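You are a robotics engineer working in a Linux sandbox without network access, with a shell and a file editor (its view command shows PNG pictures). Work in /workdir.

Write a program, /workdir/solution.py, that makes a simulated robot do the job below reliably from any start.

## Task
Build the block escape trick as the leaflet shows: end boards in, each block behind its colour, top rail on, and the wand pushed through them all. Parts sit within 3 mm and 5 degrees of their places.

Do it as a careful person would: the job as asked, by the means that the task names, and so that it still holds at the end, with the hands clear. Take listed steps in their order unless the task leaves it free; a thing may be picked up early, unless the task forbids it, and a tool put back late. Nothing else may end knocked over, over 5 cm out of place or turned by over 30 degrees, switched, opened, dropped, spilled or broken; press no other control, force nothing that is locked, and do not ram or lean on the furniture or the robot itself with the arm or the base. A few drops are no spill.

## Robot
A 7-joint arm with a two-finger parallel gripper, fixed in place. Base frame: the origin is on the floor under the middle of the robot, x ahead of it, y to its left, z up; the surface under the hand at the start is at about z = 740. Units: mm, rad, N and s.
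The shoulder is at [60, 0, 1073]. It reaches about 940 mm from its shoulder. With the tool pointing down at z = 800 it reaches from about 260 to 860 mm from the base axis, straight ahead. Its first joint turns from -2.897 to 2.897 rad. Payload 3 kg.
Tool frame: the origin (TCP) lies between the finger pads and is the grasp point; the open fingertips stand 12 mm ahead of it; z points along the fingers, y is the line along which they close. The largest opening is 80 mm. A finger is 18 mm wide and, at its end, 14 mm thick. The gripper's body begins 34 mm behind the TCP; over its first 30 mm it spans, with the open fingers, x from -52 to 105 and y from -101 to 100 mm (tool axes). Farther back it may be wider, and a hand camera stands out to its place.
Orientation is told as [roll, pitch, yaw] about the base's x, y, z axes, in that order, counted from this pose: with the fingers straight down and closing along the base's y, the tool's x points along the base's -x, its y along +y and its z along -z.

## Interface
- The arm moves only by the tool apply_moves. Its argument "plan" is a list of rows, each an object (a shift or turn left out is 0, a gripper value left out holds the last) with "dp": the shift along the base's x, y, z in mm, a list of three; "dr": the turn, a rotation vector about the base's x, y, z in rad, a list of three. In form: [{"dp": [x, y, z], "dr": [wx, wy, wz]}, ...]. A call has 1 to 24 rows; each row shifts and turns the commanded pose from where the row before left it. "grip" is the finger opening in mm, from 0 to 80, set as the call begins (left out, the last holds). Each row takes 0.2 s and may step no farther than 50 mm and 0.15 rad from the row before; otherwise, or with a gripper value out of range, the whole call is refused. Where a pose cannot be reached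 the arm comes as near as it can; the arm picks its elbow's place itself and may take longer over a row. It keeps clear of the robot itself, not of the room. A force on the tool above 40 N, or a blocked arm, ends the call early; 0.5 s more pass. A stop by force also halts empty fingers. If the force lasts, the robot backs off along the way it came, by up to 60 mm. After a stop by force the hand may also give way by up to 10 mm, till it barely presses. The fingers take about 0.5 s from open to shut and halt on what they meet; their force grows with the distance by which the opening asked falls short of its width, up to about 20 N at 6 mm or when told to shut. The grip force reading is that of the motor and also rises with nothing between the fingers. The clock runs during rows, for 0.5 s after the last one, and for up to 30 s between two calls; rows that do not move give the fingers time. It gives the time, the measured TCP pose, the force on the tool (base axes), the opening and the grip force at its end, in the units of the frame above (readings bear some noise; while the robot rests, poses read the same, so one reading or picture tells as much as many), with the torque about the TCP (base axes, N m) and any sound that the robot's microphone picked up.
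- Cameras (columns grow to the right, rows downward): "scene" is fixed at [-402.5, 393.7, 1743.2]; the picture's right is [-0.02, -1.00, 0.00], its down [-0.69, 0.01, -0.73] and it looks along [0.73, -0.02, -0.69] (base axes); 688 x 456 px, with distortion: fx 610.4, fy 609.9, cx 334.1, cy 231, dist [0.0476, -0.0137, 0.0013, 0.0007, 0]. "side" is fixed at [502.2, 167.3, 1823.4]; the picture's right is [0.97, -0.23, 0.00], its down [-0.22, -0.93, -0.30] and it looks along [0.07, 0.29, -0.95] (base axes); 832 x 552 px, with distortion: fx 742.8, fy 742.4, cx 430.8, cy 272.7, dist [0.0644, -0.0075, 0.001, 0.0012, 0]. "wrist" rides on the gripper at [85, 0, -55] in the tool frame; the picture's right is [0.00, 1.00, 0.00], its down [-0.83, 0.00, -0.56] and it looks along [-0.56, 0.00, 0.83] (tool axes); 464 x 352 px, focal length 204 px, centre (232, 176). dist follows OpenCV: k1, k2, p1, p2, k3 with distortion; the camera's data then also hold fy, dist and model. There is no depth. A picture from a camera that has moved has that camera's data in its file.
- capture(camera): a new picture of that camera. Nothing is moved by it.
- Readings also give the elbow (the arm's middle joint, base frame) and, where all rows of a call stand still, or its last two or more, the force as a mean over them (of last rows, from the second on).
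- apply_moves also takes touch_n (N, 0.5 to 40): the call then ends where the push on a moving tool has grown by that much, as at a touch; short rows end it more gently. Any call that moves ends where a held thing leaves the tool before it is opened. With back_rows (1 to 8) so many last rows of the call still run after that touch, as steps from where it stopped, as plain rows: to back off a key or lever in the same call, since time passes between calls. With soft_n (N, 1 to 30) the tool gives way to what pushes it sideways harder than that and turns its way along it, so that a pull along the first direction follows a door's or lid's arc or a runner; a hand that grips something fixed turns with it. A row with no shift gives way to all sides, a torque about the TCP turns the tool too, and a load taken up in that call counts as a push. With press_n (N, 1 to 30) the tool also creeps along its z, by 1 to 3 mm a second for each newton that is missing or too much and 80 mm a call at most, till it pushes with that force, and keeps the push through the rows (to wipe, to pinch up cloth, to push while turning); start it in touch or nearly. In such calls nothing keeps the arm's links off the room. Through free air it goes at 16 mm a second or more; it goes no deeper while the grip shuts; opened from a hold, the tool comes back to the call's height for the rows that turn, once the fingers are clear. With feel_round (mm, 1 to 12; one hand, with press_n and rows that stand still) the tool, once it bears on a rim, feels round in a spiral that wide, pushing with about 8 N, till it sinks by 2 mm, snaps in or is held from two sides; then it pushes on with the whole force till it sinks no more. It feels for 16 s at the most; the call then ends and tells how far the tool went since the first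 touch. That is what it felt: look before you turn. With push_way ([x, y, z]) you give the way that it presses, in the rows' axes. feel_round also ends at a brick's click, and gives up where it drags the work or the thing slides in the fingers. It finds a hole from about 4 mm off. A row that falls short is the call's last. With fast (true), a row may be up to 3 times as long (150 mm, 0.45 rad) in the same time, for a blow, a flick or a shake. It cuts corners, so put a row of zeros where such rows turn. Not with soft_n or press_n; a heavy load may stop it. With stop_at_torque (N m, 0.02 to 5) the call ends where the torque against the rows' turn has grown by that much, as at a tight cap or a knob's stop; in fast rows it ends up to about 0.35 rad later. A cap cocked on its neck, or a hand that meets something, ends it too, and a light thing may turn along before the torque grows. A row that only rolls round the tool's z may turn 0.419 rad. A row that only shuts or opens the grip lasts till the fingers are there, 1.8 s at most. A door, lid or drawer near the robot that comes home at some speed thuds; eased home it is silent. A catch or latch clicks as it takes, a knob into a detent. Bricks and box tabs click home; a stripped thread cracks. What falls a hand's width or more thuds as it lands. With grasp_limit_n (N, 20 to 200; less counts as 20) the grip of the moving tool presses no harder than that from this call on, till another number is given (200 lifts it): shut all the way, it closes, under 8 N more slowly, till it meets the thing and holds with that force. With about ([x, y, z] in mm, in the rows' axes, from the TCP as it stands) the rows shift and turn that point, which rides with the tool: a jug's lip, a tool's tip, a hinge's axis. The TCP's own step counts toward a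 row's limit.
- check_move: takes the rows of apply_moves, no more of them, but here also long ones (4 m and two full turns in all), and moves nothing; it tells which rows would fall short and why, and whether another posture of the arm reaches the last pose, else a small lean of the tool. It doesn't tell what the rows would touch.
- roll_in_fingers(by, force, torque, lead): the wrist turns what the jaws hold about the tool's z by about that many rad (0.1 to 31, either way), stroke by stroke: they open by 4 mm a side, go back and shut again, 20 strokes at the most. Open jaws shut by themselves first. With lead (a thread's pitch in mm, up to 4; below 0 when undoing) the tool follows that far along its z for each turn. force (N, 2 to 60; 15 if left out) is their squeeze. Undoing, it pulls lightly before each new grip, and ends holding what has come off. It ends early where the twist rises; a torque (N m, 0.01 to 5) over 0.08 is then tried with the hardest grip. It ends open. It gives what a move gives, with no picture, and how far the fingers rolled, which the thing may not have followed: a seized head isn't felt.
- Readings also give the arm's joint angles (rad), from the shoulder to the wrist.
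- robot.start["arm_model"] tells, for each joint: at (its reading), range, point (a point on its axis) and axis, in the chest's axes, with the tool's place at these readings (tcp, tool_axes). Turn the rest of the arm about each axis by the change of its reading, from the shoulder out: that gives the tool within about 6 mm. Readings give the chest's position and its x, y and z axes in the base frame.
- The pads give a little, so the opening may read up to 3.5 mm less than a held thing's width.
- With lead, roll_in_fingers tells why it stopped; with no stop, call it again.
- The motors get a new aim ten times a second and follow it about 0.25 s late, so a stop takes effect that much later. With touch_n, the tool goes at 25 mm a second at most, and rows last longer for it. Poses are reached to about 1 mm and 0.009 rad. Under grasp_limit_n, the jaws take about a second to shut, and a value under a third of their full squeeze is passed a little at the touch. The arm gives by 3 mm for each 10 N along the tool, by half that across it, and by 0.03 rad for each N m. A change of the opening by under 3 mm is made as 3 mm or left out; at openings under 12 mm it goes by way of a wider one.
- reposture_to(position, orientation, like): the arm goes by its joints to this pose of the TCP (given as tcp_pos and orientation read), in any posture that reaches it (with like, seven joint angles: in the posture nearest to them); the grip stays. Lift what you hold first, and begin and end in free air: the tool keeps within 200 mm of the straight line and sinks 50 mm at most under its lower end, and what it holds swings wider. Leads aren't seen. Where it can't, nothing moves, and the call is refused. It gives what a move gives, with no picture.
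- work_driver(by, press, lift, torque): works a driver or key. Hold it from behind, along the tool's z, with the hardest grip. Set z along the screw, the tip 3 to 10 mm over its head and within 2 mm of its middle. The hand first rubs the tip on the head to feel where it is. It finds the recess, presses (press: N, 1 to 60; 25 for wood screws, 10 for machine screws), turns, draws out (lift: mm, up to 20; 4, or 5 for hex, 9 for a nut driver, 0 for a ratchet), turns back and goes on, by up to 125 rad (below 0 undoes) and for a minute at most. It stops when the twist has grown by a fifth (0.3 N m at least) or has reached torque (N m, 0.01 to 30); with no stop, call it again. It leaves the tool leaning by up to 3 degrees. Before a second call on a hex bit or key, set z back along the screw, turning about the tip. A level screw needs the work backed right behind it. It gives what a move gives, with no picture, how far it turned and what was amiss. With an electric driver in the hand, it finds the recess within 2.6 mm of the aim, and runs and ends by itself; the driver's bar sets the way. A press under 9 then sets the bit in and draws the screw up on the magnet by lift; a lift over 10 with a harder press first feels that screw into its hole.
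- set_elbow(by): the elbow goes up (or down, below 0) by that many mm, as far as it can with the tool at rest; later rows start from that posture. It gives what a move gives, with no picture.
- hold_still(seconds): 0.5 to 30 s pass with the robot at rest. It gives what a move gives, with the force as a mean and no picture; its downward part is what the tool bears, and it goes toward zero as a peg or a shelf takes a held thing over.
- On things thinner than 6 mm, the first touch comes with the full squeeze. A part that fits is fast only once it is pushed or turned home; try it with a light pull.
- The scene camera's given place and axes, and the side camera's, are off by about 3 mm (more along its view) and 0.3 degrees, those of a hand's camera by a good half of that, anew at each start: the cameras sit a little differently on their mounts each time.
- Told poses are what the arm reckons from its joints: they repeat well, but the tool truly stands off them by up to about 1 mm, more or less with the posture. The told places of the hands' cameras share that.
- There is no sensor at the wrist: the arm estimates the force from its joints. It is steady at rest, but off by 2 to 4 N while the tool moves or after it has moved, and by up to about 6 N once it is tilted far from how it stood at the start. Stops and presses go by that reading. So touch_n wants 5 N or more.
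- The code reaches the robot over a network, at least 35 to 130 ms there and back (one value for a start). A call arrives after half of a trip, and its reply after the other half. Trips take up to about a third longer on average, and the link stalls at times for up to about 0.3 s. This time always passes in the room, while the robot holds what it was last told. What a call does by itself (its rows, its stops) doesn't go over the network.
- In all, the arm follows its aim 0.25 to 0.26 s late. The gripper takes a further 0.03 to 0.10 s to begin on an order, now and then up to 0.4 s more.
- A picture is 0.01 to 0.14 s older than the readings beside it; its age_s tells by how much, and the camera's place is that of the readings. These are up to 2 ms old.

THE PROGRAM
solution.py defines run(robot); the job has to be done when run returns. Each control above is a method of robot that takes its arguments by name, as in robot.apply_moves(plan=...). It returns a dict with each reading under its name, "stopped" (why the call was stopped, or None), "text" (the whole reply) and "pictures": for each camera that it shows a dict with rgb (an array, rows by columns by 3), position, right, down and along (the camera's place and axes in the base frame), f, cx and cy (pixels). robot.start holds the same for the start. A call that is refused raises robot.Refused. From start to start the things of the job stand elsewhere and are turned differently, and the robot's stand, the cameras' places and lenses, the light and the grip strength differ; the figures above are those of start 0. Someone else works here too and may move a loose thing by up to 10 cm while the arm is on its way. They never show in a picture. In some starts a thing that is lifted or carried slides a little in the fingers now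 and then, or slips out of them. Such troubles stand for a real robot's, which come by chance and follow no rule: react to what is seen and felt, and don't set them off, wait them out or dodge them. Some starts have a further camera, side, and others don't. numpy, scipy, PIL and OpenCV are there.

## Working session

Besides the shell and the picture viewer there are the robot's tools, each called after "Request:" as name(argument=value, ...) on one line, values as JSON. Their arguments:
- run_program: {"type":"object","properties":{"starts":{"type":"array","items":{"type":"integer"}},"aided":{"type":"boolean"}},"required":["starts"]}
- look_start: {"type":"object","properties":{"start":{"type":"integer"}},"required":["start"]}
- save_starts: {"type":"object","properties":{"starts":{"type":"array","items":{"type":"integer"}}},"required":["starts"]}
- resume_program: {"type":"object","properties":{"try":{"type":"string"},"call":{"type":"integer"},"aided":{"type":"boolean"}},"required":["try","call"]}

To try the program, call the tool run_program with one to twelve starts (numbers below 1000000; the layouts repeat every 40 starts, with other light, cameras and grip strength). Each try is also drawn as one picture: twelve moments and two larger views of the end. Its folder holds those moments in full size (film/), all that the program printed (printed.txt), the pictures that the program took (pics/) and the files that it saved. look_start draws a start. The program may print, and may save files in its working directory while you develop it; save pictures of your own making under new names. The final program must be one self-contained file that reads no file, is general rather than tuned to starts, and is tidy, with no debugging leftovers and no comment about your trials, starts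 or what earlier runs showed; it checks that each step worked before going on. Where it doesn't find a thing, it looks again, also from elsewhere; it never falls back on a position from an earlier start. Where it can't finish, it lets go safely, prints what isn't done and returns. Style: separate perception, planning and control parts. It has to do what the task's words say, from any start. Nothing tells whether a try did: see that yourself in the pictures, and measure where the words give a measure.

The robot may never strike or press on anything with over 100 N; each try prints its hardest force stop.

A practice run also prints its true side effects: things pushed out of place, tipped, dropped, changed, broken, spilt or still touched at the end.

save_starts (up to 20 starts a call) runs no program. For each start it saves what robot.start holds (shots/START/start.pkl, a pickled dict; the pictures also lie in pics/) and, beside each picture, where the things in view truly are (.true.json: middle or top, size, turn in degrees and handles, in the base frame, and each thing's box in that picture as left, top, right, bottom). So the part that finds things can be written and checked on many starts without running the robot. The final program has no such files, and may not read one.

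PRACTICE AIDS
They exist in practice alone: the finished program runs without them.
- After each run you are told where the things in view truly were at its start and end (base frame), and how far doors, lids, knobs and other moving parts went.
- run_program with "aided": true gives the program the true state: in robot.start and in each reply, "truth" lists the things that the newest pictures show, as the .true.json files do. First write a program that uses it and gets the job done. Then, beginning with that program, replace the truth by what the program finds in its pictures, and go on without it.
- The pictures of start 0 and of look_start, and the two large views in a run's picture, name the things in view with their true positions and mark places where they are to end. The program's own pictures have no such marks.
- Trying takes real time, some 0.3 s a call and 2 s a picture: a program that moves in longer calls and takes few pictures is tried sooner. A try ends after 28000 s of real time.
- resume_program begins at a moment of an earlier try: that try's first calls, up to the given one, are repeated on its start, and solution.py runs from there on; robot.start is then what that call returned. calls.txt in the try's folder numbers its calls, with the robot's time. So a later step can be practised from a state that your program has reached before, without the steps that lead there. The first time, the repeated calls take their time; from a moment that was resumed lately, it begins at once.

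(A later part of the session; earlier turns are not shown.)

```bash
cd /workdir && cat src/10_geometry.py src/15_shapes.py
```

```text
"""Builds the block escape trick: end boards, blocks, top rail, wand.

Geometry    poses, boxes, and the shapes of the parts and of the hand
Perception  finds things in pictures and fits their shapes to the edges seen
Planning    chooses grasps, places, viewpoints and paths that are clear and within reach
Control     moves the arm, and runs and checks the steps of the job

Lengths are in mm, angles in rad; a pose is a 4 x 4 matrix in the base frame.
"""
import contextlib
import functools
import itertools

import cv2
import numpy as np
from scipy.spatial.transform import Rotation


# ======================================================================================
# Geometry
# ======================================================================================

X, Y, Z = np.eye(3)
DEG = np.pi / 180
TABLE = 740.0


def unit(v):
    return v / np.maximum(np.linalg.norm(v, axis=-1, keepdims=True), 1e-9)


def wrap(angle, period=2 * np.pi):
    return (angle + period / 2) % period - period / 2


def shift(x=0.0, y=0.0, z=0.0):
    pose = np.eye(4)
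    pose[:3, 3] = x, y, z
    return pose


def turn(rotation_vector):
    pose = np.eye(4)
    pose[:3, :3] = cv2.Rodrigues(np.asarray(rotation_vector, float))[0]
    return pose


def upright(x, y, z, yaw):
    return shift(x, y, z) @ turn(Z * yaw)


def frame(x_axis, y_axis, z_axis, origin):
    pose = np.eye(4)
    pose[:3] = np.column_stack([x_axis, y_axis, z_axis, origin])
    return pose


def inverse(pose):
    return np.linalg.inv(pose)


def carry(pose, points):
    return np.asarray(points, float) @ pose[:3, :3].T + pose[:3, 3]


def yaw_of(pose):
    return np.arctan2(pose[1, 0], pose[0, 0])


def difference(start, end):
    """The shift and the rotation vector, in base axes, that lead from one pose to another."""
    return end[:3, 3] - start[:3, 3], Rotation.from_matrix(end[:3, :3] @ start[:3, :3].T).as_rotvec()


def displaced(pose, move, spin):
    """The pose, shifted and turned about its own origin."""
    result = turn(spin) @ pose
    result[:3, 3] = pose[:3, 3] + move
    return result


def moved(poses, offsets):
    result = np.array(poses)
    result[..., :3, 3] += offsets
    return result


def apart(a, b):
    """The distance and the angle between two poses."""
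    move, spin = difference(a, b)
    return np.linalg.norm(move), np.linalg.norm(spin)


class Boxes:
    """A set of oriented boxes."""

    def __init__(self, poses=(), halves=()):
        self.poses = np.reshape(poses, (-1, 4, 4)).astype(float)
        self.halves = np.reshape(halves, (-1, 3)).astype(float)

    @staticmethod
    def spanning(*spans):
        """Boxes given as (x0, x1, y0, y1, z0, z1)."""
        spans = np.reshape(spans, (-1, 3, 2))
        return Boxes([shift(*s.mean(1)) for s in spans], np.ptp(spans, axis=2) / 2)

    @staticmethod
    def rod(x0, x1, radius):
        """A round bar along x, as an octagon."""
        slab = Boxes.spanning((x0, x1, -radius, radius, -0.4 * radius, 0.4 * radius))
        return sum((slab.at(turn(X * k * np.pi / 4)) for k in range(4)), Boxes())

    def __add__(self, other):
        return Boxes(np.concatenate([self.poses, other.poses]), np.concatenate([self.halves, other.halves]))

    def at(self, pose):
        return Boxes(pose @ self.poses, self.halves)

    def grown(self, margin):
        return Boxes(self.poses, np.maximum(self.halves + margin, 0.01))

    def corners(self):
        signs = np.array(list(itertools.product((-1, 1), repeat=3)))
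        local = signs * self.halves[:, None]
        return (local @ self.poses[:, :3, :3].transpose(0, 2, 1) + self.poses[:, None, :3, 3]).reshape(-1, 3)

    def hide(self, points, eye):
        """Which of the points cannot be seen from the eye."""
        axes, centres = self.poses[:, :3, :3], self.poses[:, None, :3, 3]
        origin, ray = (points - centres) @ axes, (eye - points) @ axes
        ray[np.abs(ray) < 1e-9] = 1e-9
        a, b = (-self.halves[:, None] - origin) / ray, (self.halves[:, None] - origin) / ray
        enter, leave = np.minimum(a, b).max(2), np.maximum(a, b).min(2)
        return ((enter < leave) & (leave > 0) & (enter < 1)).any(0)

    def clearance(self, poses, others, far=30.0):
        """For these boxes at each of the poses, the gap to the others, up to far."""
        poses = np.reshape(poses, (-1, 4, 4))
        result = np.full(len(poses), far, np.float32)
        into_others = inverse(others.poses)[:, :3].astype(np.float32)
        own_halves, other_halves = self.halves.T.astype(np.float32), others.halves.T.astype(np.float32)
        reach = np.linalg.norm(own_halves, axis=0)[:, None] + np.float32(far)
        for first in range(0, len(poses), 400):
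            mine = (poses[first:first + 400, None] @ self.poses).astype(np.float32)
            offsets = np.array([mine[..., 3] @ into_others[:, axis].T for axis in range(3)])
            outside = np.maximum(np.abs(offsets) - other_halves[:, None, None], 0)
            n, m, k = np.nonzero((outside * outside).sum(0) < reach ** 2)
            axes = np.ascontiguousarray((into_others[k, :, :3] @ mine[n, m, :3, :3]).T)
            np.minimum.at(result, first + n, separation(axes, offsets[:, n, m, k], own_halves[:, m], other_halves[:, k]))
        return result


def separation(axes, offset, a, b):
    """The widest gap along any separating axis between boxes of halves a, given in the frames of boxes of halves b."""
    size, one, two = np.abs(axes), [1, 2, 0], [2, 0, 1]
    along_a = np.abs((axes * offset).sum(1)) - a - (size * b).sum(1)
    along_b = np.abs(offset) - b - (size * a[:, None]).sum(0)
    across = (np.abs(offset[two] * axes[:, one] - offset[one] * axes[:, two]) - b[one] * size[:, two] - b[two] * size[:, one]
              - a[one, None] * size[two] - a[two, None] * size[one] - 0.01) / np.sqrt(np.maximum(1 - axes * axes, 1e-6))
    return np.maximum(np.maximum(along_a, along_b).max(0), across.max((0, 1)))


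# The hand, in the tool frame.
TOOL_DOWN = np.diag([-1.0, 1.0, -1.0, 1.0])
CAMERA_TILT = np.arcsin(0.563)
CAMERA_MOUNT = frame(Y, [-np.cos(CAMERA_TILT), 0, -np.sin(CAMERA_TILT)],
                     [-np.sin(CAMERA_TILT), 0, np.cos(CAMERA_TILT)], [85, 0, -55])
HAND_BODY = (Boxes.spanning((-28, 28, -101, 101, -100, -36), (-52, 0, -40, 40, -100, -44),
                            (28, 80, -15, 15, -110, -66), (-55, 55, -55, 55, -290, -100))
             + Boxes.spanning((-22, 22, -14, 14, -34, -5)).at(CAMERA_MOUNT))
PALM = Boxes.spanning((-28, 21, -101, 101, -100, -36))  # as the camera sees it, past its rounded edge
MAX_GAP = 80.0


def fingers(gap, wider=0.0):
    """The fingers at an opening, or all the room that they take between it and a wider one."""
    g, h = gap / 2, (gap + wider) / 2
    one = Boxes.spanning((-9, 9, g, h + 14, -9, 12), (-10.5, 10.5, g + 2, h + 20, -19, -9),
                         (-10.5, 10.5, g + 5, h + 27, -36, -19))
    return one + one.at(turn(Z * np.pi))


def tool_pose(position, yaw, pitch=0.0, roll=0.0):
    """A pose of the tool; a pitch above 0 raises the camera's side."""
    return shift(*position) @ turn(Z * yaw) @ turn(Y * pitch) @ turn(X * roll) @ TOOL_DOWN
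# What a camera sees of a thing is told by samples: points on its edges, and spots of known colour.
# A sample has a worth where just one of its two faces is seen (outline), and one where both are (crease).
SAMPLE = np.dtype([('point', 'f4', 3), ('tangent', 'f4', 3), ('face', 'f4', 3), ('other', 'f4', 3),
                   ('radius', 'f4'), ('outline', 'f4'), ('crease', 'f4')])


def samples(points, tangent, face, other, radius=0.0, outline=1.0, crease=0.5):
    result = np.zeros(len(points), SAMPLE)
    result['point'] = points - radius * (np.asarray(face) + other)
    for key, value in zip(SAMPLE.names[1:], (tangent, face, other, radius, outline, crease)):
        result[key] = value
    return result


def line(start, end, step, *faces, **kind):
    count = max(2, round(np.linalg.norm(end - start) / step))
    shares = (np.arange(count)[:, None] + 0.7) / (count + 0.4)
    return samples(start + shares * (end - start), unit(end - start), *faces, **kind)


def ring(centre, face, radius, count, rounding=0.0):
    """A circle on a face or, with a rounding, the end of a rod."""
    angles = (np.arange(count)[:, None] + 0.5) * 2 * np.pi / count
    out = np.cos(angles) * Y + np.sin(angles) * np.cross(face, Y)
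    return samples(centre + radius * out, np.cross(face, out), face, out if rounding else face, rounding,
                   crease=0.0 if rounding else 1.0)


def rectangle(length, width, x=0.0):
    return np.array([(-1, -1), (1, -1), (1, 1), (-1, 1)]) * (length / 2, width / 2) + (x, 0)


def sides(polygon):
    """The sides of a polygon as (start, end, normal); the normals point out if it runs anticlockwise."""
    corners = np.column_stack([polygon, np.zeros(len(polygon))])
    return [(a, b, np.cross(unit(b - a), Z)) for a, b in zip(corners, np.roll(corners, -1, 0))]


def rim(polygon, z, step, face=Z, **kind):
    return np.concatenate([line(a + Z * z, b + Z * z, step, face, out, **kind) for a, b, out in sides(polygon)])


def border(polygon, z, step, face=Z):
    """A rim that counts only while its face is seen."""
    return np.concatenate([line(a + Z * z, b + Z * z, step, face, face, crease=1.0) for a, b, _ in sides(polygon)])


def prism(polygon, height, step, radius=1.0):
    walls = sides(polygon)
    edges = [rim(polygon, way * height / 2, step, way * Z, radius=radius) for way in (-1, 1)]
    for (_, corner, out), (_, _, next_out) in zip(walls, walls[1:] + walls[:1]):
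        convex = float(np.cross(out, next_out)[2] > 0)
        edges.append(line(corner - Z * height / 2, corner + Z * height / 2, step, out, next_out,
                          radius=radius * convex, outline=convex))
    return np.concatenate(edges)


def spots(xs, ys, zs, face=Z, worth=1.0):
    return samples(np.array(list(itertools.product(xs, ys, zs)), float), 0, face, face, crease=worth)


def halo(edges, distance):
    """Spots just outside the outline, where the thing's own colour speaks against it."""
    points = edges['point'] + distance * (edges['face'] + edges['other'])
    return samples(points, 0, edges['face'], edges['other'], outline=-1.0, crease=0.0)


def placed(group, pose):
    group = group.copy()
    group['point'] = carry(pose, group['point'])
    for key in ('tangent', 'face', 'other'):
        group[key] = group[key] @ pose[:3, :3].T
    return group


class Shape:
    """A kind of thing.

    solids bound it; edges and colours are its samples, and telling weighs the colours against the edges.
    It looks the same after half a turn about each of the flips.
    Its rests are the directions in it that may point up when it lies flat; its leans, when it is propped on something.
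    Its lookalikes are the changes of pose that leave most of its edges where they were.
    It is searched for on a grid of that step, and counts as seen from the least rating on.
    """

    def __init__(self, solids, edges, colours, step, least, flips=(Z,), rests=(Z,), leans=(), telling=0.5):
        self.solids, self.step, self.least = solids, step, least
        self.edges = np.concatenate(edges)
        self.colours = {name: np.concatenate(groups) for name, groups in colours.items()}
        self.colour_worth = telling * len(self.edges) / sum(map(len, self.colours.values()))
        self.symmetries = [np.eye(4)] + [turn(axis * np.pi) for axis in flips]
        self.rests, self.leans = ([self.standing(unit(up)) for up in ups] for ups in (rests, leans))
        self.radius = np.linalg.norm(solids.corners(), axis=1).max()
        self.lookalikes, self.convex = [np.eye(4)], len(solids.poses) == 1

    def standing(self, up):
        """The pose in which that direction points up, and the lowest corner is at the height 0."""
        pose = turn(unit(np.cross(up, Z)) * np.arccos(up[2]))
        return shift(z=-self.solids.at(pose).corners()[:, 2].min()) @ pose

    def nearest(self, pose, other):
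        """Of the poses that symmetry makes the same as this one, that which is turned most like the other."""
        return max((pose @ symmetry for symmetry in self.symmetries), key=lambda p: np.sum(p[:3, :3] * other[:3, :3]))

    def distance(self, pose, other):
        return apart(self.nearest(pose, other), other)


def joined(members, step, least):
    """One shape made of several, given with their poses, less the samples that are hidden from most sides."""
    solids = sum((shape.solids.at(pose) for shape, pose in members), Boxes())
    eyes = [300 * np.array([np.cos(side), np.sin(side), 1.3]) for side in np.arange(8) * np.pi / 4]

    def exposed(group, pose):
        group = placed(group, pose)
        return group[np.mean([solids.grown(-0.6).hide(group['point'], eye) for eye in eyes], axis=0) < 0.7]

    colours = {}
    for shape, pose in members:
        for colour, group in shape.colours.items():
            colours.setdefault(colour, []).append(exposed(group, pose))
    return Shape(solids, [exposed(shape.edges, pose) for shape, pose in members], colours, step, least, flips=(), telling=1.0)


QUARTER = np.pi / 2
CUBE, PITCH = 32.0, 36.0
POCKET_X = (np.arange(6) - 2.5) * PITCH
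SLOT_X, DOT_Y, PLINTH_TOP = 117.5, -33.0, 15.0
SHOULDER_Z = 14.5
WAND_END, WAND_RADIUS, WAND_BAND = 147.0, 6.0, 112.0
LONG_LEANS = [Z + slope * X for slope in (0.09, 0.18, 0.29, 0.42)]

# How high the parts sit in the plinth's frame.
BLOCK_Z, BOARD_Z = PLINTH_TOP + 11, PLINTH_TOP + 16
RAIL_Z, WAND_Z = BOARD_Z + SHOULDER_Z + 6.2, BLOCK_Z - 1


def bore(centre, length):
    """The chamfered mouths of a hole for the wand."""
    return np.concatenate([ring(centre + way * X * (length / 2 - depth), way * X, radius, count)
                           for way in (-1, 1) for radius, depth, count in ((6.9, 1.4, 18), (8.4, 0, 8))])


def block_shape(colour):
    edges = prism(rectangle(CUBE, CUBE), CUBE, 4)
    faces = [placed(spots((-10, 10), (-10, 10), [CUBE / 2]), turn(r * QUARTER)) for r in (0 * X, X, 2 * X, -X, Y, -Y)]
    shape = Shape(Boxes([shift()], [CUBE / 2] * 3), [edges, bore(0 * X, CUBE)],
                  {colour: faces + [halo(prism(rectangle(CUBE, CUBE), CUBE, 16), 6)]}, step=8, least=0.22,
                  flips=(X, Y, Z), rests=(Z, X), leans=(Z + 0.4 * Y, Z + Y, Z + 0.4 * X, Z + X, X + 0.4 * Z), telling=2.5)
    shape.symmetries += [symmetry @ turn(X * QUARTER) for symmetry in shape.symmetries]
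    shape.lookalikes += [turn(Y * QUARTER), turn(Z * QUARTER)]
    return shape


def board_shape():
    half = [(22, -28.5), (22, SHOULDER_Z), (10, SHOULDER_Z), (10, 28.5)]
    edges = placed(prism(np.array(half + [(-y, z) for y, z in half[::-1]]), 12, 4, 1.4), frame(Y, Z, X, (0, 0, 0)))
    faces = [spots([0], (-16, 16), [SHOULDER_Z]), spots([0], (-5, 5), [28.5])]
    for way in (-1, 1):
        faces += [spots([6 * way], (-15, 15), (-20, -5, 9), way * X), spots([6 * way], [0], [20], way * X),
                  spots([0], [22 * way], (-18, -4, 9), way * Y)]
    return Shape(Boxes.spanning((-6, 6, -22, 22, -28.5, SHOULDER_Z), (-6, 6, -10, 10, SHOULDER_Z, 28.5)),
                 [edges, bore(Z * (BLOCK_Z - BOARD_Z), 12)], {'oak': faces}, step=5, least=0.15,
                 rests=(Z, X, Y), leans=[X + slope * axis for axis in (Y, Z) for slope in (-0.8, -0.35, 0.35, 0.8)], telling=0.3)


def rail_shape():
    edges = prism(rectangle(268, 38), 12, 7)
    mortises = [border(rectangle(14, 22, x), way * 6, 3, way * Z) for x in (-SLOT_X, SLOT_X) for way in (-1, 1)]
    along = np.linspace(-100, 100, 8)
    faces = [spots(along, (-10, 10), [6 * way], way * Z) for way in (-1, 1)]
    faces += [spots(along, [19 * way], [0], way * Y) for way in (-1, 1)]
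    return Shape(Boxes.spanning((-134, 134, -19, 19, -6, 6)), [edges] + mortises,
                 {'teak': faces + [halo(edges[3::8], 7)]}, step=8, least=0.3, flips=(X, Y, Z),
                 rests=(Z, Y), leans=LONG_LEANS + [Z + 0.35 * Y, Z + 0.8 * Y])


def wand_shape():
    r = WAND_RADIUS
    edges = [line(r * (a + b) - X * (WAND_END - r), r * (a + b) + X * (WAND_END - r), 6, a, b, radius=r, crease=0.0)
             for a in (Y, -Y) for b in (Z, -Z)]
    for way in (-1, 1):
        band = ring(way * X * WAND_BAND, X, r, 16)
        band['face'] = band['other'] = unit(band['point'] * (0, 1, 1))
        edges += [band, ring(way * X * WAND_END, way * X, r, 32, rounding=3.7)]

    def core(xs, ys=(0,), worth=1.0):
        return [spots(end * np.array(xs), ys, [0], way * Z, worth) for way in (-1, 1) for end in (-1, 1)]

    colours = {'black': core(np.linspace(7, 105, 8), worth=1.5), 'white': core([130], (-16, 16), -1.5),
               'ivory': core(np.linspace(116, 144, 8), worth=1.5) + core((151, 154), worth=-1.5)}
    shape = Shape(Boxes.rod(-WAND_END, WAND_END, r), edges, colours, step=7, least=0.22, leans=LONG_LEANS)
    shape.symmetries = [flip @ turn(X * roll * DEG) for flip in shape.symmetries for roll in range(0, 360, 10)]
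    shape.convex = True
    return shape


def plinth_shape(dots=('vivid',) * 6):
    top = rim(rectangle(274, 94), PLINTH_TOP, 10, radius=1.6)
    edges = [top, rim(rectangle(214.6, 34.6)[::-1], PLINTH_TOP, 9, radius=1.0)]
    edges += [rim(rectangle(14.6, 46.6, x)[::-1], PLINTH_TOP, 5, radius=1.0) for x in (-SLOT_X, SLOT_X)]
    edges += [ring(np.array([x, DOT_Y, PLINTH_TOP + 0.2]), Z, 7.9, 14) for x in POCKET_X]
    wood = [spots(np.linspace(-125, 125, 8), [33], [PLINTH_TOP]), spots((-122, 122), [-35], [PLINTH_TOP]),
            spots(POCKET_X, [0], [PLINTH_TOP]), halo(top[2::5], 14)]
    colours = {'walnut': wood}
    for x, colour in zip(POCKET_X, dots):
        colours.setdefault(colour, []).append(spots([x], [DOT_Y], [PLINTH_TOP], worth=3.0))
    shape = Shape(Boxes.spanning((-140, 140, -50, 50, -15, PLINTH_TOP)), edges, colours, step=16, least=0.3, flips=())
    shape.lookalikes = [shift(x) @ turn(Z * angle) for x in (0, -PITCH, PITCH) for angle in (0, np.pi)]
    return shape


def tray_shape(length, width, felt, *fittings):
    """A shallow tray; its origin is on the table."""
    x, y, wall, height = length / 2, width / 2, 6, 12.5
    solids = Boxes.spanning((-x, x, -y, y, 0, 6), (-x, wall - x, -y, y, 0, height), (x - wall, x, -y, y, 0, height),
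                            (-x, x, -y, wall - y, 0, height), (-x, x, y - wall, y, 0, height), *fittings)
    outer = rim(rectangle(length, width), height, 12)
    floor = spots(np.linspace(18 - x, x - 18, 6), np.linspace(15 - y, y - 15, 5), [6])
    return Shape(solids, [outer, border(rectangle(length - 2 * wall, width - 2 * wall), height, 12)],
                 {felt: [floor, halo(outer[1::4], 8)]}, step=20, least=0.25)


def basket_shape():
    """The washing basket with its load; its origin is on the table."""
    outer = rim(rectangle(300, 230), 85, 14)
    outer = outer[(np.abs(outer['point'][:, :2]) < (125, 90)).any(1)]
    lip = halo(outer[::2], -5)
    return Shape(Boxes.spanning((-150, 150, -115, 115, 0, 85), (-130, 130, -95, 95, 85, 148)), [outer],
                 {'grey': [samples(lip['point'] + 5 * Z, 0, Z, Z, crease=1.0), halo(outer[1::3], 12)],
                  'red': [spots((-50, 0, 50), (-35, 35), [70])]}, step=30, least=0.35)


def leaflet_shape():
    """The leaflet on its stand; its origin is on the table, under the middle of its lower edge."""
    sheet = turn(X * 63 * DEG) @ shift(y=148.5)
    outer = rim(rectangle(420, 297), 0, 16)
    paper = [spots(np.linspace(-195, 195, 7), np.linspace(-135, 135, 6), [0]), halo(outer[2::4], 18)]
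    return Shape(Boxes.spanning((-210, 210, -148.5, 148.5, -3, 0)).at(sheet) + Boxes.spanning((-210, 210, 70, 193, 0, 135)),
                 [placed(outer, sheet)], {'white': [placed(group, sheet) for group in paper]}, step=40, least=0.4, flips=())


BLOCKS = {colour: block_shape(colour) for colour in ('yellow', 'red', 'green', 'blue', 'orange', 'purple')}
BOARD, RAIL, WAND, PLINTH = board_shape(), rail_shape(), wand_shape(), plinth_shape()
BLOCK_TRAY = tray_shape(220, 215, 'grey')
WAND_TRAY = tray_shape(320, 115, 'baize', (-91, -79, -45, 45, 6, 16), (79, 91, -45, 45, 6, 16))
BASKET, LEAFLET = basket_shape(), leaflet_shape()
```

```bash
cd /workdir && cat src/20_perception.py
```

```text
# ======================================================================================
# Perception
# ======================================================================================

LINEAR = ((np.arange(256) / 255) ** 2.2).astype(np.float32)
DARKEST = 0.004
OAK = np.array([1.48, 1.0, 0.49], np.float32)

# Colour in white light; how much white glare may add to it; its spread; its least and greatest log brightness.
PALETTE = {
    'yellow': ((1.0, 0.7, 0.025), 0.1, 0.04, -3, 9),
    'red': ((1.0, 0.048, 0.06), 0.3, 0.045, -4, 9),
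    'green': ((0.11, 1.0, 0.27), 0.25, 0.045, -4.3, 9),
    'blue': ((0.033, 0.17, 1.0), 0.4, 0.05, -4, 9),
    'orange': ((1.0, 0.23, 0.018), 0.12, 0.035, -3.5, 9),
    'purple': ((0.41, 0.15, 1.0), 0.5, 0.045, -3.5, 9),
    'oak': ((1.0, 0.625, 0.26), 0.25, 0.035, -2.5, 9),
    'teak': ((1.0, 0.49, 0.15), 0.05, 0.03, -2.5, 0.7),
    'walnut': ((1.0, 0.46, 0.26), 2.5, 0.035, -3.5, -0.5),
    'baize': ((0.25, 1.0, 0.67), 1.5, 0.05, -9, -1.4),
    'black': ((1.0, 1.0, 1.0), 0.0, 0.05, -9, -1.3),
    'grey': ((1.0, 0.92, 0.75), 9.0, 0.03, -1.8, 9),
    'ivory': ((1.0, 0.88, 0.68), 9.0, 0.04, -1.5, 9),
    'white': ((1.0, 0.95, 0.86), 9.0, 0.035, -0.3, 9),
}


def pick(image, pixels, outside=cv2.BORDER_REPLICATE):
    """The values of an image at these pixels, which have any shape (..., 2)."""
    flat = np.asarray(pixels, np.float32).reshape(-1, 2)
    padded = np.concatenate([flat, np.zeros((1024 - len(flat) % 1024, 2), np.float32)]).reshape(-1, 1024, 2)
    values = cv2.remap(image, padded, None, cv2.INTER_LINEAR, borderMode=outside)
    return values.reshape((-1,) + image.shape[2:])[:len(flat)].reshape(pixels.shape[:-1] + image.shape[2:])


def blurred(image, sigma):
    return cv2.GaussianBlur(image, (0, 0), sigma)


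def chroma(light):
    """Hue and saturation as a point of a plane that has white at its origin."""
    roots = np.sqrt(np.asarray(light, np.float32))
    return roots / roots.sum(-1, keepdims=True) @ np.array([[0.866, 0.5], [-0.866, 0.5], [0, -1]], np.float32)


def hue_chart(colour):
    """How well each cell of the chroma plane suits a colour, with glare on it or warmed by light from the table."""
    light, glare, spread = PALETTE[colour][:3]
    warmths = np.linspace(0, 0.8, 5) if colour in BLOCKS else [0]
    shades = chroma([(np.array(light) + white) * OAK ** warmth
                     for warmth in warmths for white in glare * np.linspace(0, 1, 16) ** 2])
    cells = np.stack(np.meshgrid(*[np.arange(2 * CHART) / CHART - 1] * 2), -1)
    miss = np.min([((cells - shade) ** 2).sum(2) for shade in shades], axis=0)
    return np.exp(-0.5 * miss / spread ** 2).astype(np.float32)


CHART = 80
CHARTS = {colour: hue_chart(colour) for colour in PALETTE}


def colour_cast(views):
    """The colour of the light, from the table, which is the commonest warm colour in the pictures."""
    light = np.concatenate([view.light[20:220:3, 100:360:3].reshape(-1, 3) for view in views]) + 0.1 * DARKEST
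    warmth = np.log(light[:, 1] / light[:, 2])
    table = light[warmth > np.percentile(warmth, 85) - 0.3]
    return np.median(table / table[:, 1:2], axis=0) / OAK


class View:
    """A picture of the hand's camera, with the places of the camera and of the hand with what it holds."""

    def __init__(self, picture, tool, gap, mount, cast=1.0, held=Boxes()):
        axes = np.column_stack([picture[key] for key in ('right', 'down', 'along')])
        self.told = frame(*Rotation.from_matrix(axes).as_matrix().T, picture['position'])
        self.pose = self.told @ mount
        self.tool, self.cast = tool, cast
        self.focal = picture['f']
        self.centre = np.array([picture['cx'], picture['cy']]) - 0.5
        self.light = LINEAR[picture['rgb']]
        self.size = np.array(self.light.shape[1::-1])
        self.hand = (fingers(gap) + PALM + held).at(tool)
        self.free = self.beside_hand()
        self.level = np.median(self.light[self.free > 0].mean(1))

    @property
    def eye(self):
        return self.pose[:3, 3]

    def pixels(self, seen):
        """The pixels of points that are given in the camera's frame."""
        return seen[..., :2] * (self.focal / np.maximum(seen[..., 2:], 1)) + self.centre.astype(seen.dtype)

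    def project(self, points):
        return self.pixels(carry(inverse(self.pose), points))

    def frames(self, pixels, margin=3):
        return ((pixels > margin) & (pixels < self.size - 1 - margin)).all(-1)

    def beside_hand(self):
        free = np.ones(self.light.shape[:2], np.float32)
        for corners in self.project(self.hand.grown(1.0).corners()).reshape(-1, 8, 2):
            cv2.fillConvexPoly(free, cv2.convexHull(np.round(corners).astype(np.int32)), 0)
        return free

    def hues(self):
        """For each pixel, its cell in the hue charts and its log brightness."""
        light = blurred(self.light, 0.8) / np.float32(self.cast * self.level) + 0.01
        return (chroma(light) + 1) * CHART, np.log(light.mean(2))

    def likeness(self, colour):
        """How well each pixel has that colour, from 0 to 1."""
        if colour == 'vivid':
            return np.max([self.likeness(name) for name in BLOCKS], axis=0)
        cells, brightness = self.hues()
        beyond = brightness - np.clip(brightness, *PALETTE[colour][3:])
        return pick(CHARTS[colour], cells) * np.exp(-0.5 * (beyond / 0.3) ** 2)

    def evidence(self, colour, sigma):
        """A blurred map of a colour or, without one, of the edges' doubled angle; then whether it is in sight."""
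        return self.layers(colour, 2 ** (round(2 * np.log2(np.clip(sigma, 0.7, 16))) / 2))

    @functools.lru_cache(maxsize=30)
    def layers(self, colour, sigma):
        if colour:
            layers = [blurred(self.likeness(colour), sigma)]
        else:
            smooth = np.log(blurred(self.light, sigma) + DARKEST)
            dx, dy = (cv2.Sobel(smooth, -1, k, 1 - k, scale=(sigma + 0.5) / 8) for k in (1, 0))
            xx, xy, yy = ((first * second) @ np.ones(3, np.float32) for first, second in ((dx, dx), (dx, dy), (dy, dy)))
            layers = [layer / (xx + yy + 0.15 ** 2) for layer in (yy - xx, -2 * xy)]
        return cv2.merge([layer * self.free for layer in layers] + [self.free])


def worth_of(group, eyes):
    """The worth of the samples as seen from these eyes, which are given in the same frame."""
    a, b = (eyes @ group[key].T - (group['point'] * group[key]).sum(1) for key in ('face', 'other'))
    squareness = np.minimum(a, b) / np.linalg.norm(eyes, axis=1, keepdims=True)
    return np.clip(4 * squareness - 0.6, 0, 1) * group['crease'] + (a * b < 0) * group['outline']


def rate(shape, poses, views, blur, thin=1, blockers=Boxes()):
    """For each pose: how much the pictures speak for the shape there, and the worth of the samples in sight."""
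    gain, sight = np.zeros((2, len(poses)))
    for view in views:
        seen = (inverse(view.pose) @ poses).astype(np.float32)
        depth = seen[:, 2, 3]
        margin = -shape.radius * view.focal / np.maximum(depth, 1)[:, None]
        chosen = np.nonzero((depth > 0) & view.frames(view.pixels(seen[:, :3, 3]), margin))[0]
        for part in np.array_split(chosen, len(chosen) // 1500 + 1) if len(chosen) else ():
            axes, centres = seen[part, :3, :3], seen[part, None, :3, 3]
            eyes = -(centres @ axes)[:, 0]
            sigma = blur * view.focal / max(np.median(depth[chosen]), 60)
            for colour, group in [(None, shape.edges[::thin]), *shape.colours.items()]:
                points = group['point'] @ axes.transpose(0, 2, 1) + centres
                worth = worth_of(group, eyes) * ~blockers.hide(carry(poses[0], group['point']), view.eye)
                if colour:
                    found = pick(view.evidence(colour, 0.7 * sigma), view.pixels(points), cv2.BORDER_CONSTANT)
                    value = found[..., 0] - (0.7 if colour == 'oak' else 0.35) * (worth > 0) * found[..., 1]
                    worth = worth * shape.colour_worth
                else:
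                    run = group['tangent'] @ axes.transpose(0, 2, 1)
                    u, v = (run[..., k] * points[..., 2] - points[..., k] * run[..., 2] for k in (0, 1))
                    size = u * u + v * v + 1e-6
                    out = group['radius'][:, None] * unit(group['face'] + group['other']) @ axes.transpose(0, 2, 1)
                    found = pick(view.evidence(None, sigma), view.pixels(points + out), cv2.BORDER_CONSTANT)
                    value = ((u * u - v * v) * found[..., 0] + 2 * u * v * found[..., 1]) / size - 0.2 * found[..., 2]
                    worth = worth * thin
                gain[part] += (worth * value).sum(1)
                sight[part] += (np.maximum(worth, 0) * found[..., -1]).sum(1)
    return gain, sight


def spun(poses, changes):
    """Each pose with each change, a shift and then a turn about its own origin, as an array (poses, changes, 4, 4)."""
    result = np.repeat(poses[:, None], len(changes), axis=1)
    result[..., :3, :3] = Rotation.from_rotvec(changes[:, 3:]).as_matrix() @ result[..., :3, :3]
    result[..., :3, 3] += changes[:, :3]
    return result


# Three ways each in which a pose may change, as rows of a shift and a turn.
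SLIDING, TIPPING = np.eye(6)[[0, 1, 5]], np.eye(6)[[2, 3, 4]]


def steps_of(shape, freedom, sizes):
    """All mixtures of steps of these sizes in three ways; a turn is measured by how far the shape's corners go."""
    return np.array(list(itertools.product(sizes, repeat=3))) @ freedom / np.repeat([1, shape.radius], 3)


def resting_poses(shape, places, step, rests):
    """Ways for the shape to lie on the table at these places, turned in steps that move its corners by about step."""
    poses, moves = [], np.column_stack([places, np.full(len(places), TABLE), np.zeros((len(places), 3))])
    for rest in rests:
        halves = shape.distance(rest, turn(Z * np.pi) @ rest)[1] < 0.1
        period = np.pi if halves else 2 * np.pi
        angles = np.linspace(0, period, int(period * max(shape.radius / step, 3)) + 1, endpoint=False)
        poses.append(spun(np.array([turn(Z * angle) @ rest for angle in angles]), moves).reshape(-1, 4, 4))
    return np.concatenate(poses)


def disc(centre, radius, step):
    grid = np.mgrid[-radius:radius + 0.1:step, -radius:radius + 0.1:step].reshape(2, -1).T
    return grid[np.linalg.norm(grid, axis=1) <= radius + 0.1] + centre[:2]


class Ground:
    """The height of the table, or of what stands on it, at each place."""
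    CELL, EXTENT = 2.0, 1200.0

    def __init__(self, boxes=Boxes()):
        self.heights = np.full([int(2 * self.EXTENT / self.CELL)] * 2, TABLE, np.float32)
        for corners in sorted(boxes.corners().reshape(-1, 8, 3), key=lambda c: c[:, 2].max()):
            cv2.fillConvexPoly(self.heights, cv2.convexHull(self.cells(corners)), corners[:, 2].max())

    def cells(self, points):
        return np.clip(np.round((points[..., :2] + self.EXTENT) / self.CELL), 0, len(self.heights) - 1).astype(np.int32)

    def under(self, points):
        cells = self.cells(points)
        return self.heights[cells[..., 1], cells[..., 0]]

    def settle(self, shape, poses):
        """The poses, raised or lowered till the shape lies flat on the ground; long things bridge the gaps."""
        reach = max(shape.solids.halves[0, 0] - 20, 0)
        axis = poses[..., None, :3, 3] + np.arange(-reach, reach + 1, 9)[:, None] * poses[..., None, :3, 0]
        poses[..., 2, 3] = self.under(axis).max(-1) - (poses[..., 2, :3] @ shape.solids.corners().T).min(-1)
        return poses

    def prop(self, shape, poses):
        """The poses, raised or lowered till a corner of the shape stands on the ground."""
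        corners = shape.solids.grown(-1).corners() @ poses[:, :3, :3].transpose(0, 2, 1) + poses[:, None, :3, 3]
        poses[:, 2, 3] += (self.under(corners) - corners[..., 2]).max(1) + 1
        return poses


def distinct(shape, poses, gain, count, spacing):
    """The best of the poses, none of them near a better one."""
    order, best = np.argsort(-gain)[:6000], []
    while len(order) and len(best) < count:
        best.append(poses[order[0]])
        change = poses[order] - best[-1]
        unlike = np.abs(change[:, :3, 3]).max(1) + shape.radius * np.abs(change[:, :3, :3]).max((1, 2))
        order = order[unlike > spacing]
    return np.array(best)


def search(shape, poses, step, views, ground=None, freedoms=(SLIDING,), blockers=Boxes()):
    """The best few of these poses, each improved by ever finer steps in the ways that it is free to change."""
    gain, _ = rate(shape, poses, views, 0.5 * step, 1 + len(shape.edges) // 70, blockers)
    count = np.clip(len(poses) // 200, 8, 600)
    best = distinct(shape, poses, gain, count, 2 * step)
    while step > 0.7:
        step, count = 0.7 * step, max(count // 2, 5)
        for freedom in freedoms:
            tried = spun(best, steps_of(shape, freedom, (0, -step, step)))
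            if ground:
                ground.settle(shape, tried)
            gain = rate(shape, tried.reshape(-1, 4, 4), views, 0.5 * step, 2, blockers)[0].reshape(len(best), -1)
            best = tried[range(len(best)), gain.argmax(1)]
        best = distinct(shape, best, gain.max(1), count, 4)
    return best


class Contour:
    """The edges that a shape at a pose shows in a view, and the edges of the picture near them."""

    def __init__(self, shape, pose, view, blockers, reach):
        edges = placed(shape.edges, pose)
        ray = unit(view.eye - edges['point'])
        facing = np.stack([(ray * edges[key]).sum(1) for key in ('face', 'other')])
        both = facing.min(0) > 0.03
        worth = np.where(both, edges['crease'], edges['outline']) * (facing.max(0) > np.where(edges['crease'], 0.1, 0.03))
        out = edges['face'] + edges['other']
        across = unit(np.cross(ray, edges['tangent']))
        across *= np.where((across * out).sum(1, keepdims=True) < 0, -1, 1)
        points = edges['point'] + edges['radius'][:, None] * np.where(both[:, None], unit(out), across)
        pixels = view.project(points)
        tangents = view.project(points + edges['tangent']) - pixels
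        distance = np.linalg.norm(points - view.eye, axis=1)
        keep = (worth > 0) & view.frames(pixels) & (np.linalg.norm(tangents, axis=1) * distance > 0.25 * view.focal)
        keep &= ~(blockers + view.hand.grown(0.7)).hide(points + ray * 1.5, view.eye)
        if not shape.convex:
            keep &= ~shape.solids.at(pose).grown(-0.6).hide(points, view.eye)
        self.view, self.index = view, np.nonzero(keep)[0]
        self.points, self.pixels, self.worth = points[keep], pixels[keep], worth[keep]
        self.tangents = unit(tangents[keep])
        self.normals = self.tangents @ np.array([[0, 1], [-1, 0]])
        self.offsets, self.strengths = self.steps_across(reach)

    def steps_across(self, reach):
        """How far from each sample the picture has steps of colour (in pixels), and how clear they are."""
        span = np.arange(-reach - 1.5, reach + 1.51, 0.5)
        grid = self.pixels[:, None] + span[:, None] * self.normals[:, None]
        profile = sum(pick(self.view.light, grid + k * self.tangents[:, None]) for k in (-1.3, 0, 1.3)) / 3
        level = profile.mean(1, keepdims=True) + DARKEST
        slope = np.linalg.norm((profile[:, 4:] - profile[:, :-4] + profile[:, 3:-1] - profile[:, 1:-3]) / level, axis=2)
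        before, peak, after = slope[:, :-2], slope[:, 1:-1], slope[:, 2:]
        offsets = span[3:-3] + np.clip(0.25 * (after - before) / np.maximum(2 * peak - before - after, 1e-6), -0.3, 0.3)
        return offsets, (peak >= before) * (peak > after) * peak ** 2 / (peak ** 2 + 0.6 ** 2)

    def slopes(self, origin):
        """How the samples move along their normals as the thing moves, and as the camera does."""
        axes = self.view.pose[:3, :3]
        seen = (self.points - self.view.eye) @ axes
        depthwise = -(self.normals * seen[:, :2]).sum(1) / seen[:, 2]
        own = np.column_stack([self.normals, depthwise]) * self.view.focal / seen[:, 2:]
        base = own @ axes.T
        return np.hstack([base, np.cross(self.points - origin, base), -own, -np.cross(seen, own)])


def slack(shifts, turns, axes=np.eye(3)):
    """The stiffness that holds a pose to within so many mm along, and degrees about, the axes."""
    both = np.kron(np.eye(2), axes)
    return both @ np.diag(np.concatenate([shifts, np.multiply(turns, DEG)]) ** -2.0) @ both.T


RESTING = slack((10, 10, 1), (0.3, 0.3, 10))
ASKEW = slack((10, 10, 6), (15, 15, 10))
RIGID = slack([1e-3] * 3, [1e-4] * 3)


class Fit:
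    """The pose of a shape that lays its edges on those of the pictures; the camera's mount may give too."""

    def __init__(self, shape, start, views, stiffness=RESTING, blockers=Boxes(), blur=2.0, mount=RIGID):
        self.pose, self.mount = start, np.zeros(6)
        prior = np.block([[stiffness, np.zeros((6, 6))], [np.zeros((6, 6)), mount]])
        for width in np.geomspace(blur, 0.6, 4 + round(blur)):
            contours = [Contour(shape, self.pose, view, blockers, np.ceil(2.5 * width + 0.5)) for view in views]
            slopes = np.concatenate([c.slopes(self.pose[:3, 3]) for c in contours])
            offsets, strengths, worth = (np.concatenate([getattr(c, key) for c in contours])
                                         for key in ('offsets', 'strengths', 'worth'))
            so_far = np.concatenate([*difference(start, self.pose), self.mount])
            step = np.zeros(12)
            for _ in range(5):
                chance = strengths * np.exp(-0.5 * ((offsets - (slopes @ step)[:, None]) / width) ** 2)
                found = chance.sum(1)
                aims = (chance * offsets).sum(1) / (found + 1e-9)
                weights = worth * found / (found + 0.3) / max(width, 1.0) ** 2
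                information = (slopes.T * weights) @ slopes + prior
                step = np.linalg.solve(information, slopes.T @ (weights * aims) - prior @ so_far)
            self.pose = displaced(self.pose, step[:3], step[3:6])
            self.mount += step[6:]
            for view in views:
                view.pose = view.pose @ shift(*step[6:9]) @ turn(step[9:])
        self.contours, self.misses, self.weights = contours, aims - slopes @ step, weights
        self.seen = worth.sum()
        self.match = (worth * np.minimum(found, 1)).sum() / max(self.seen, 1e-9)
        self.spread = np.sqrt(np.diag(np.linalg.inv(information)))[:6]
```

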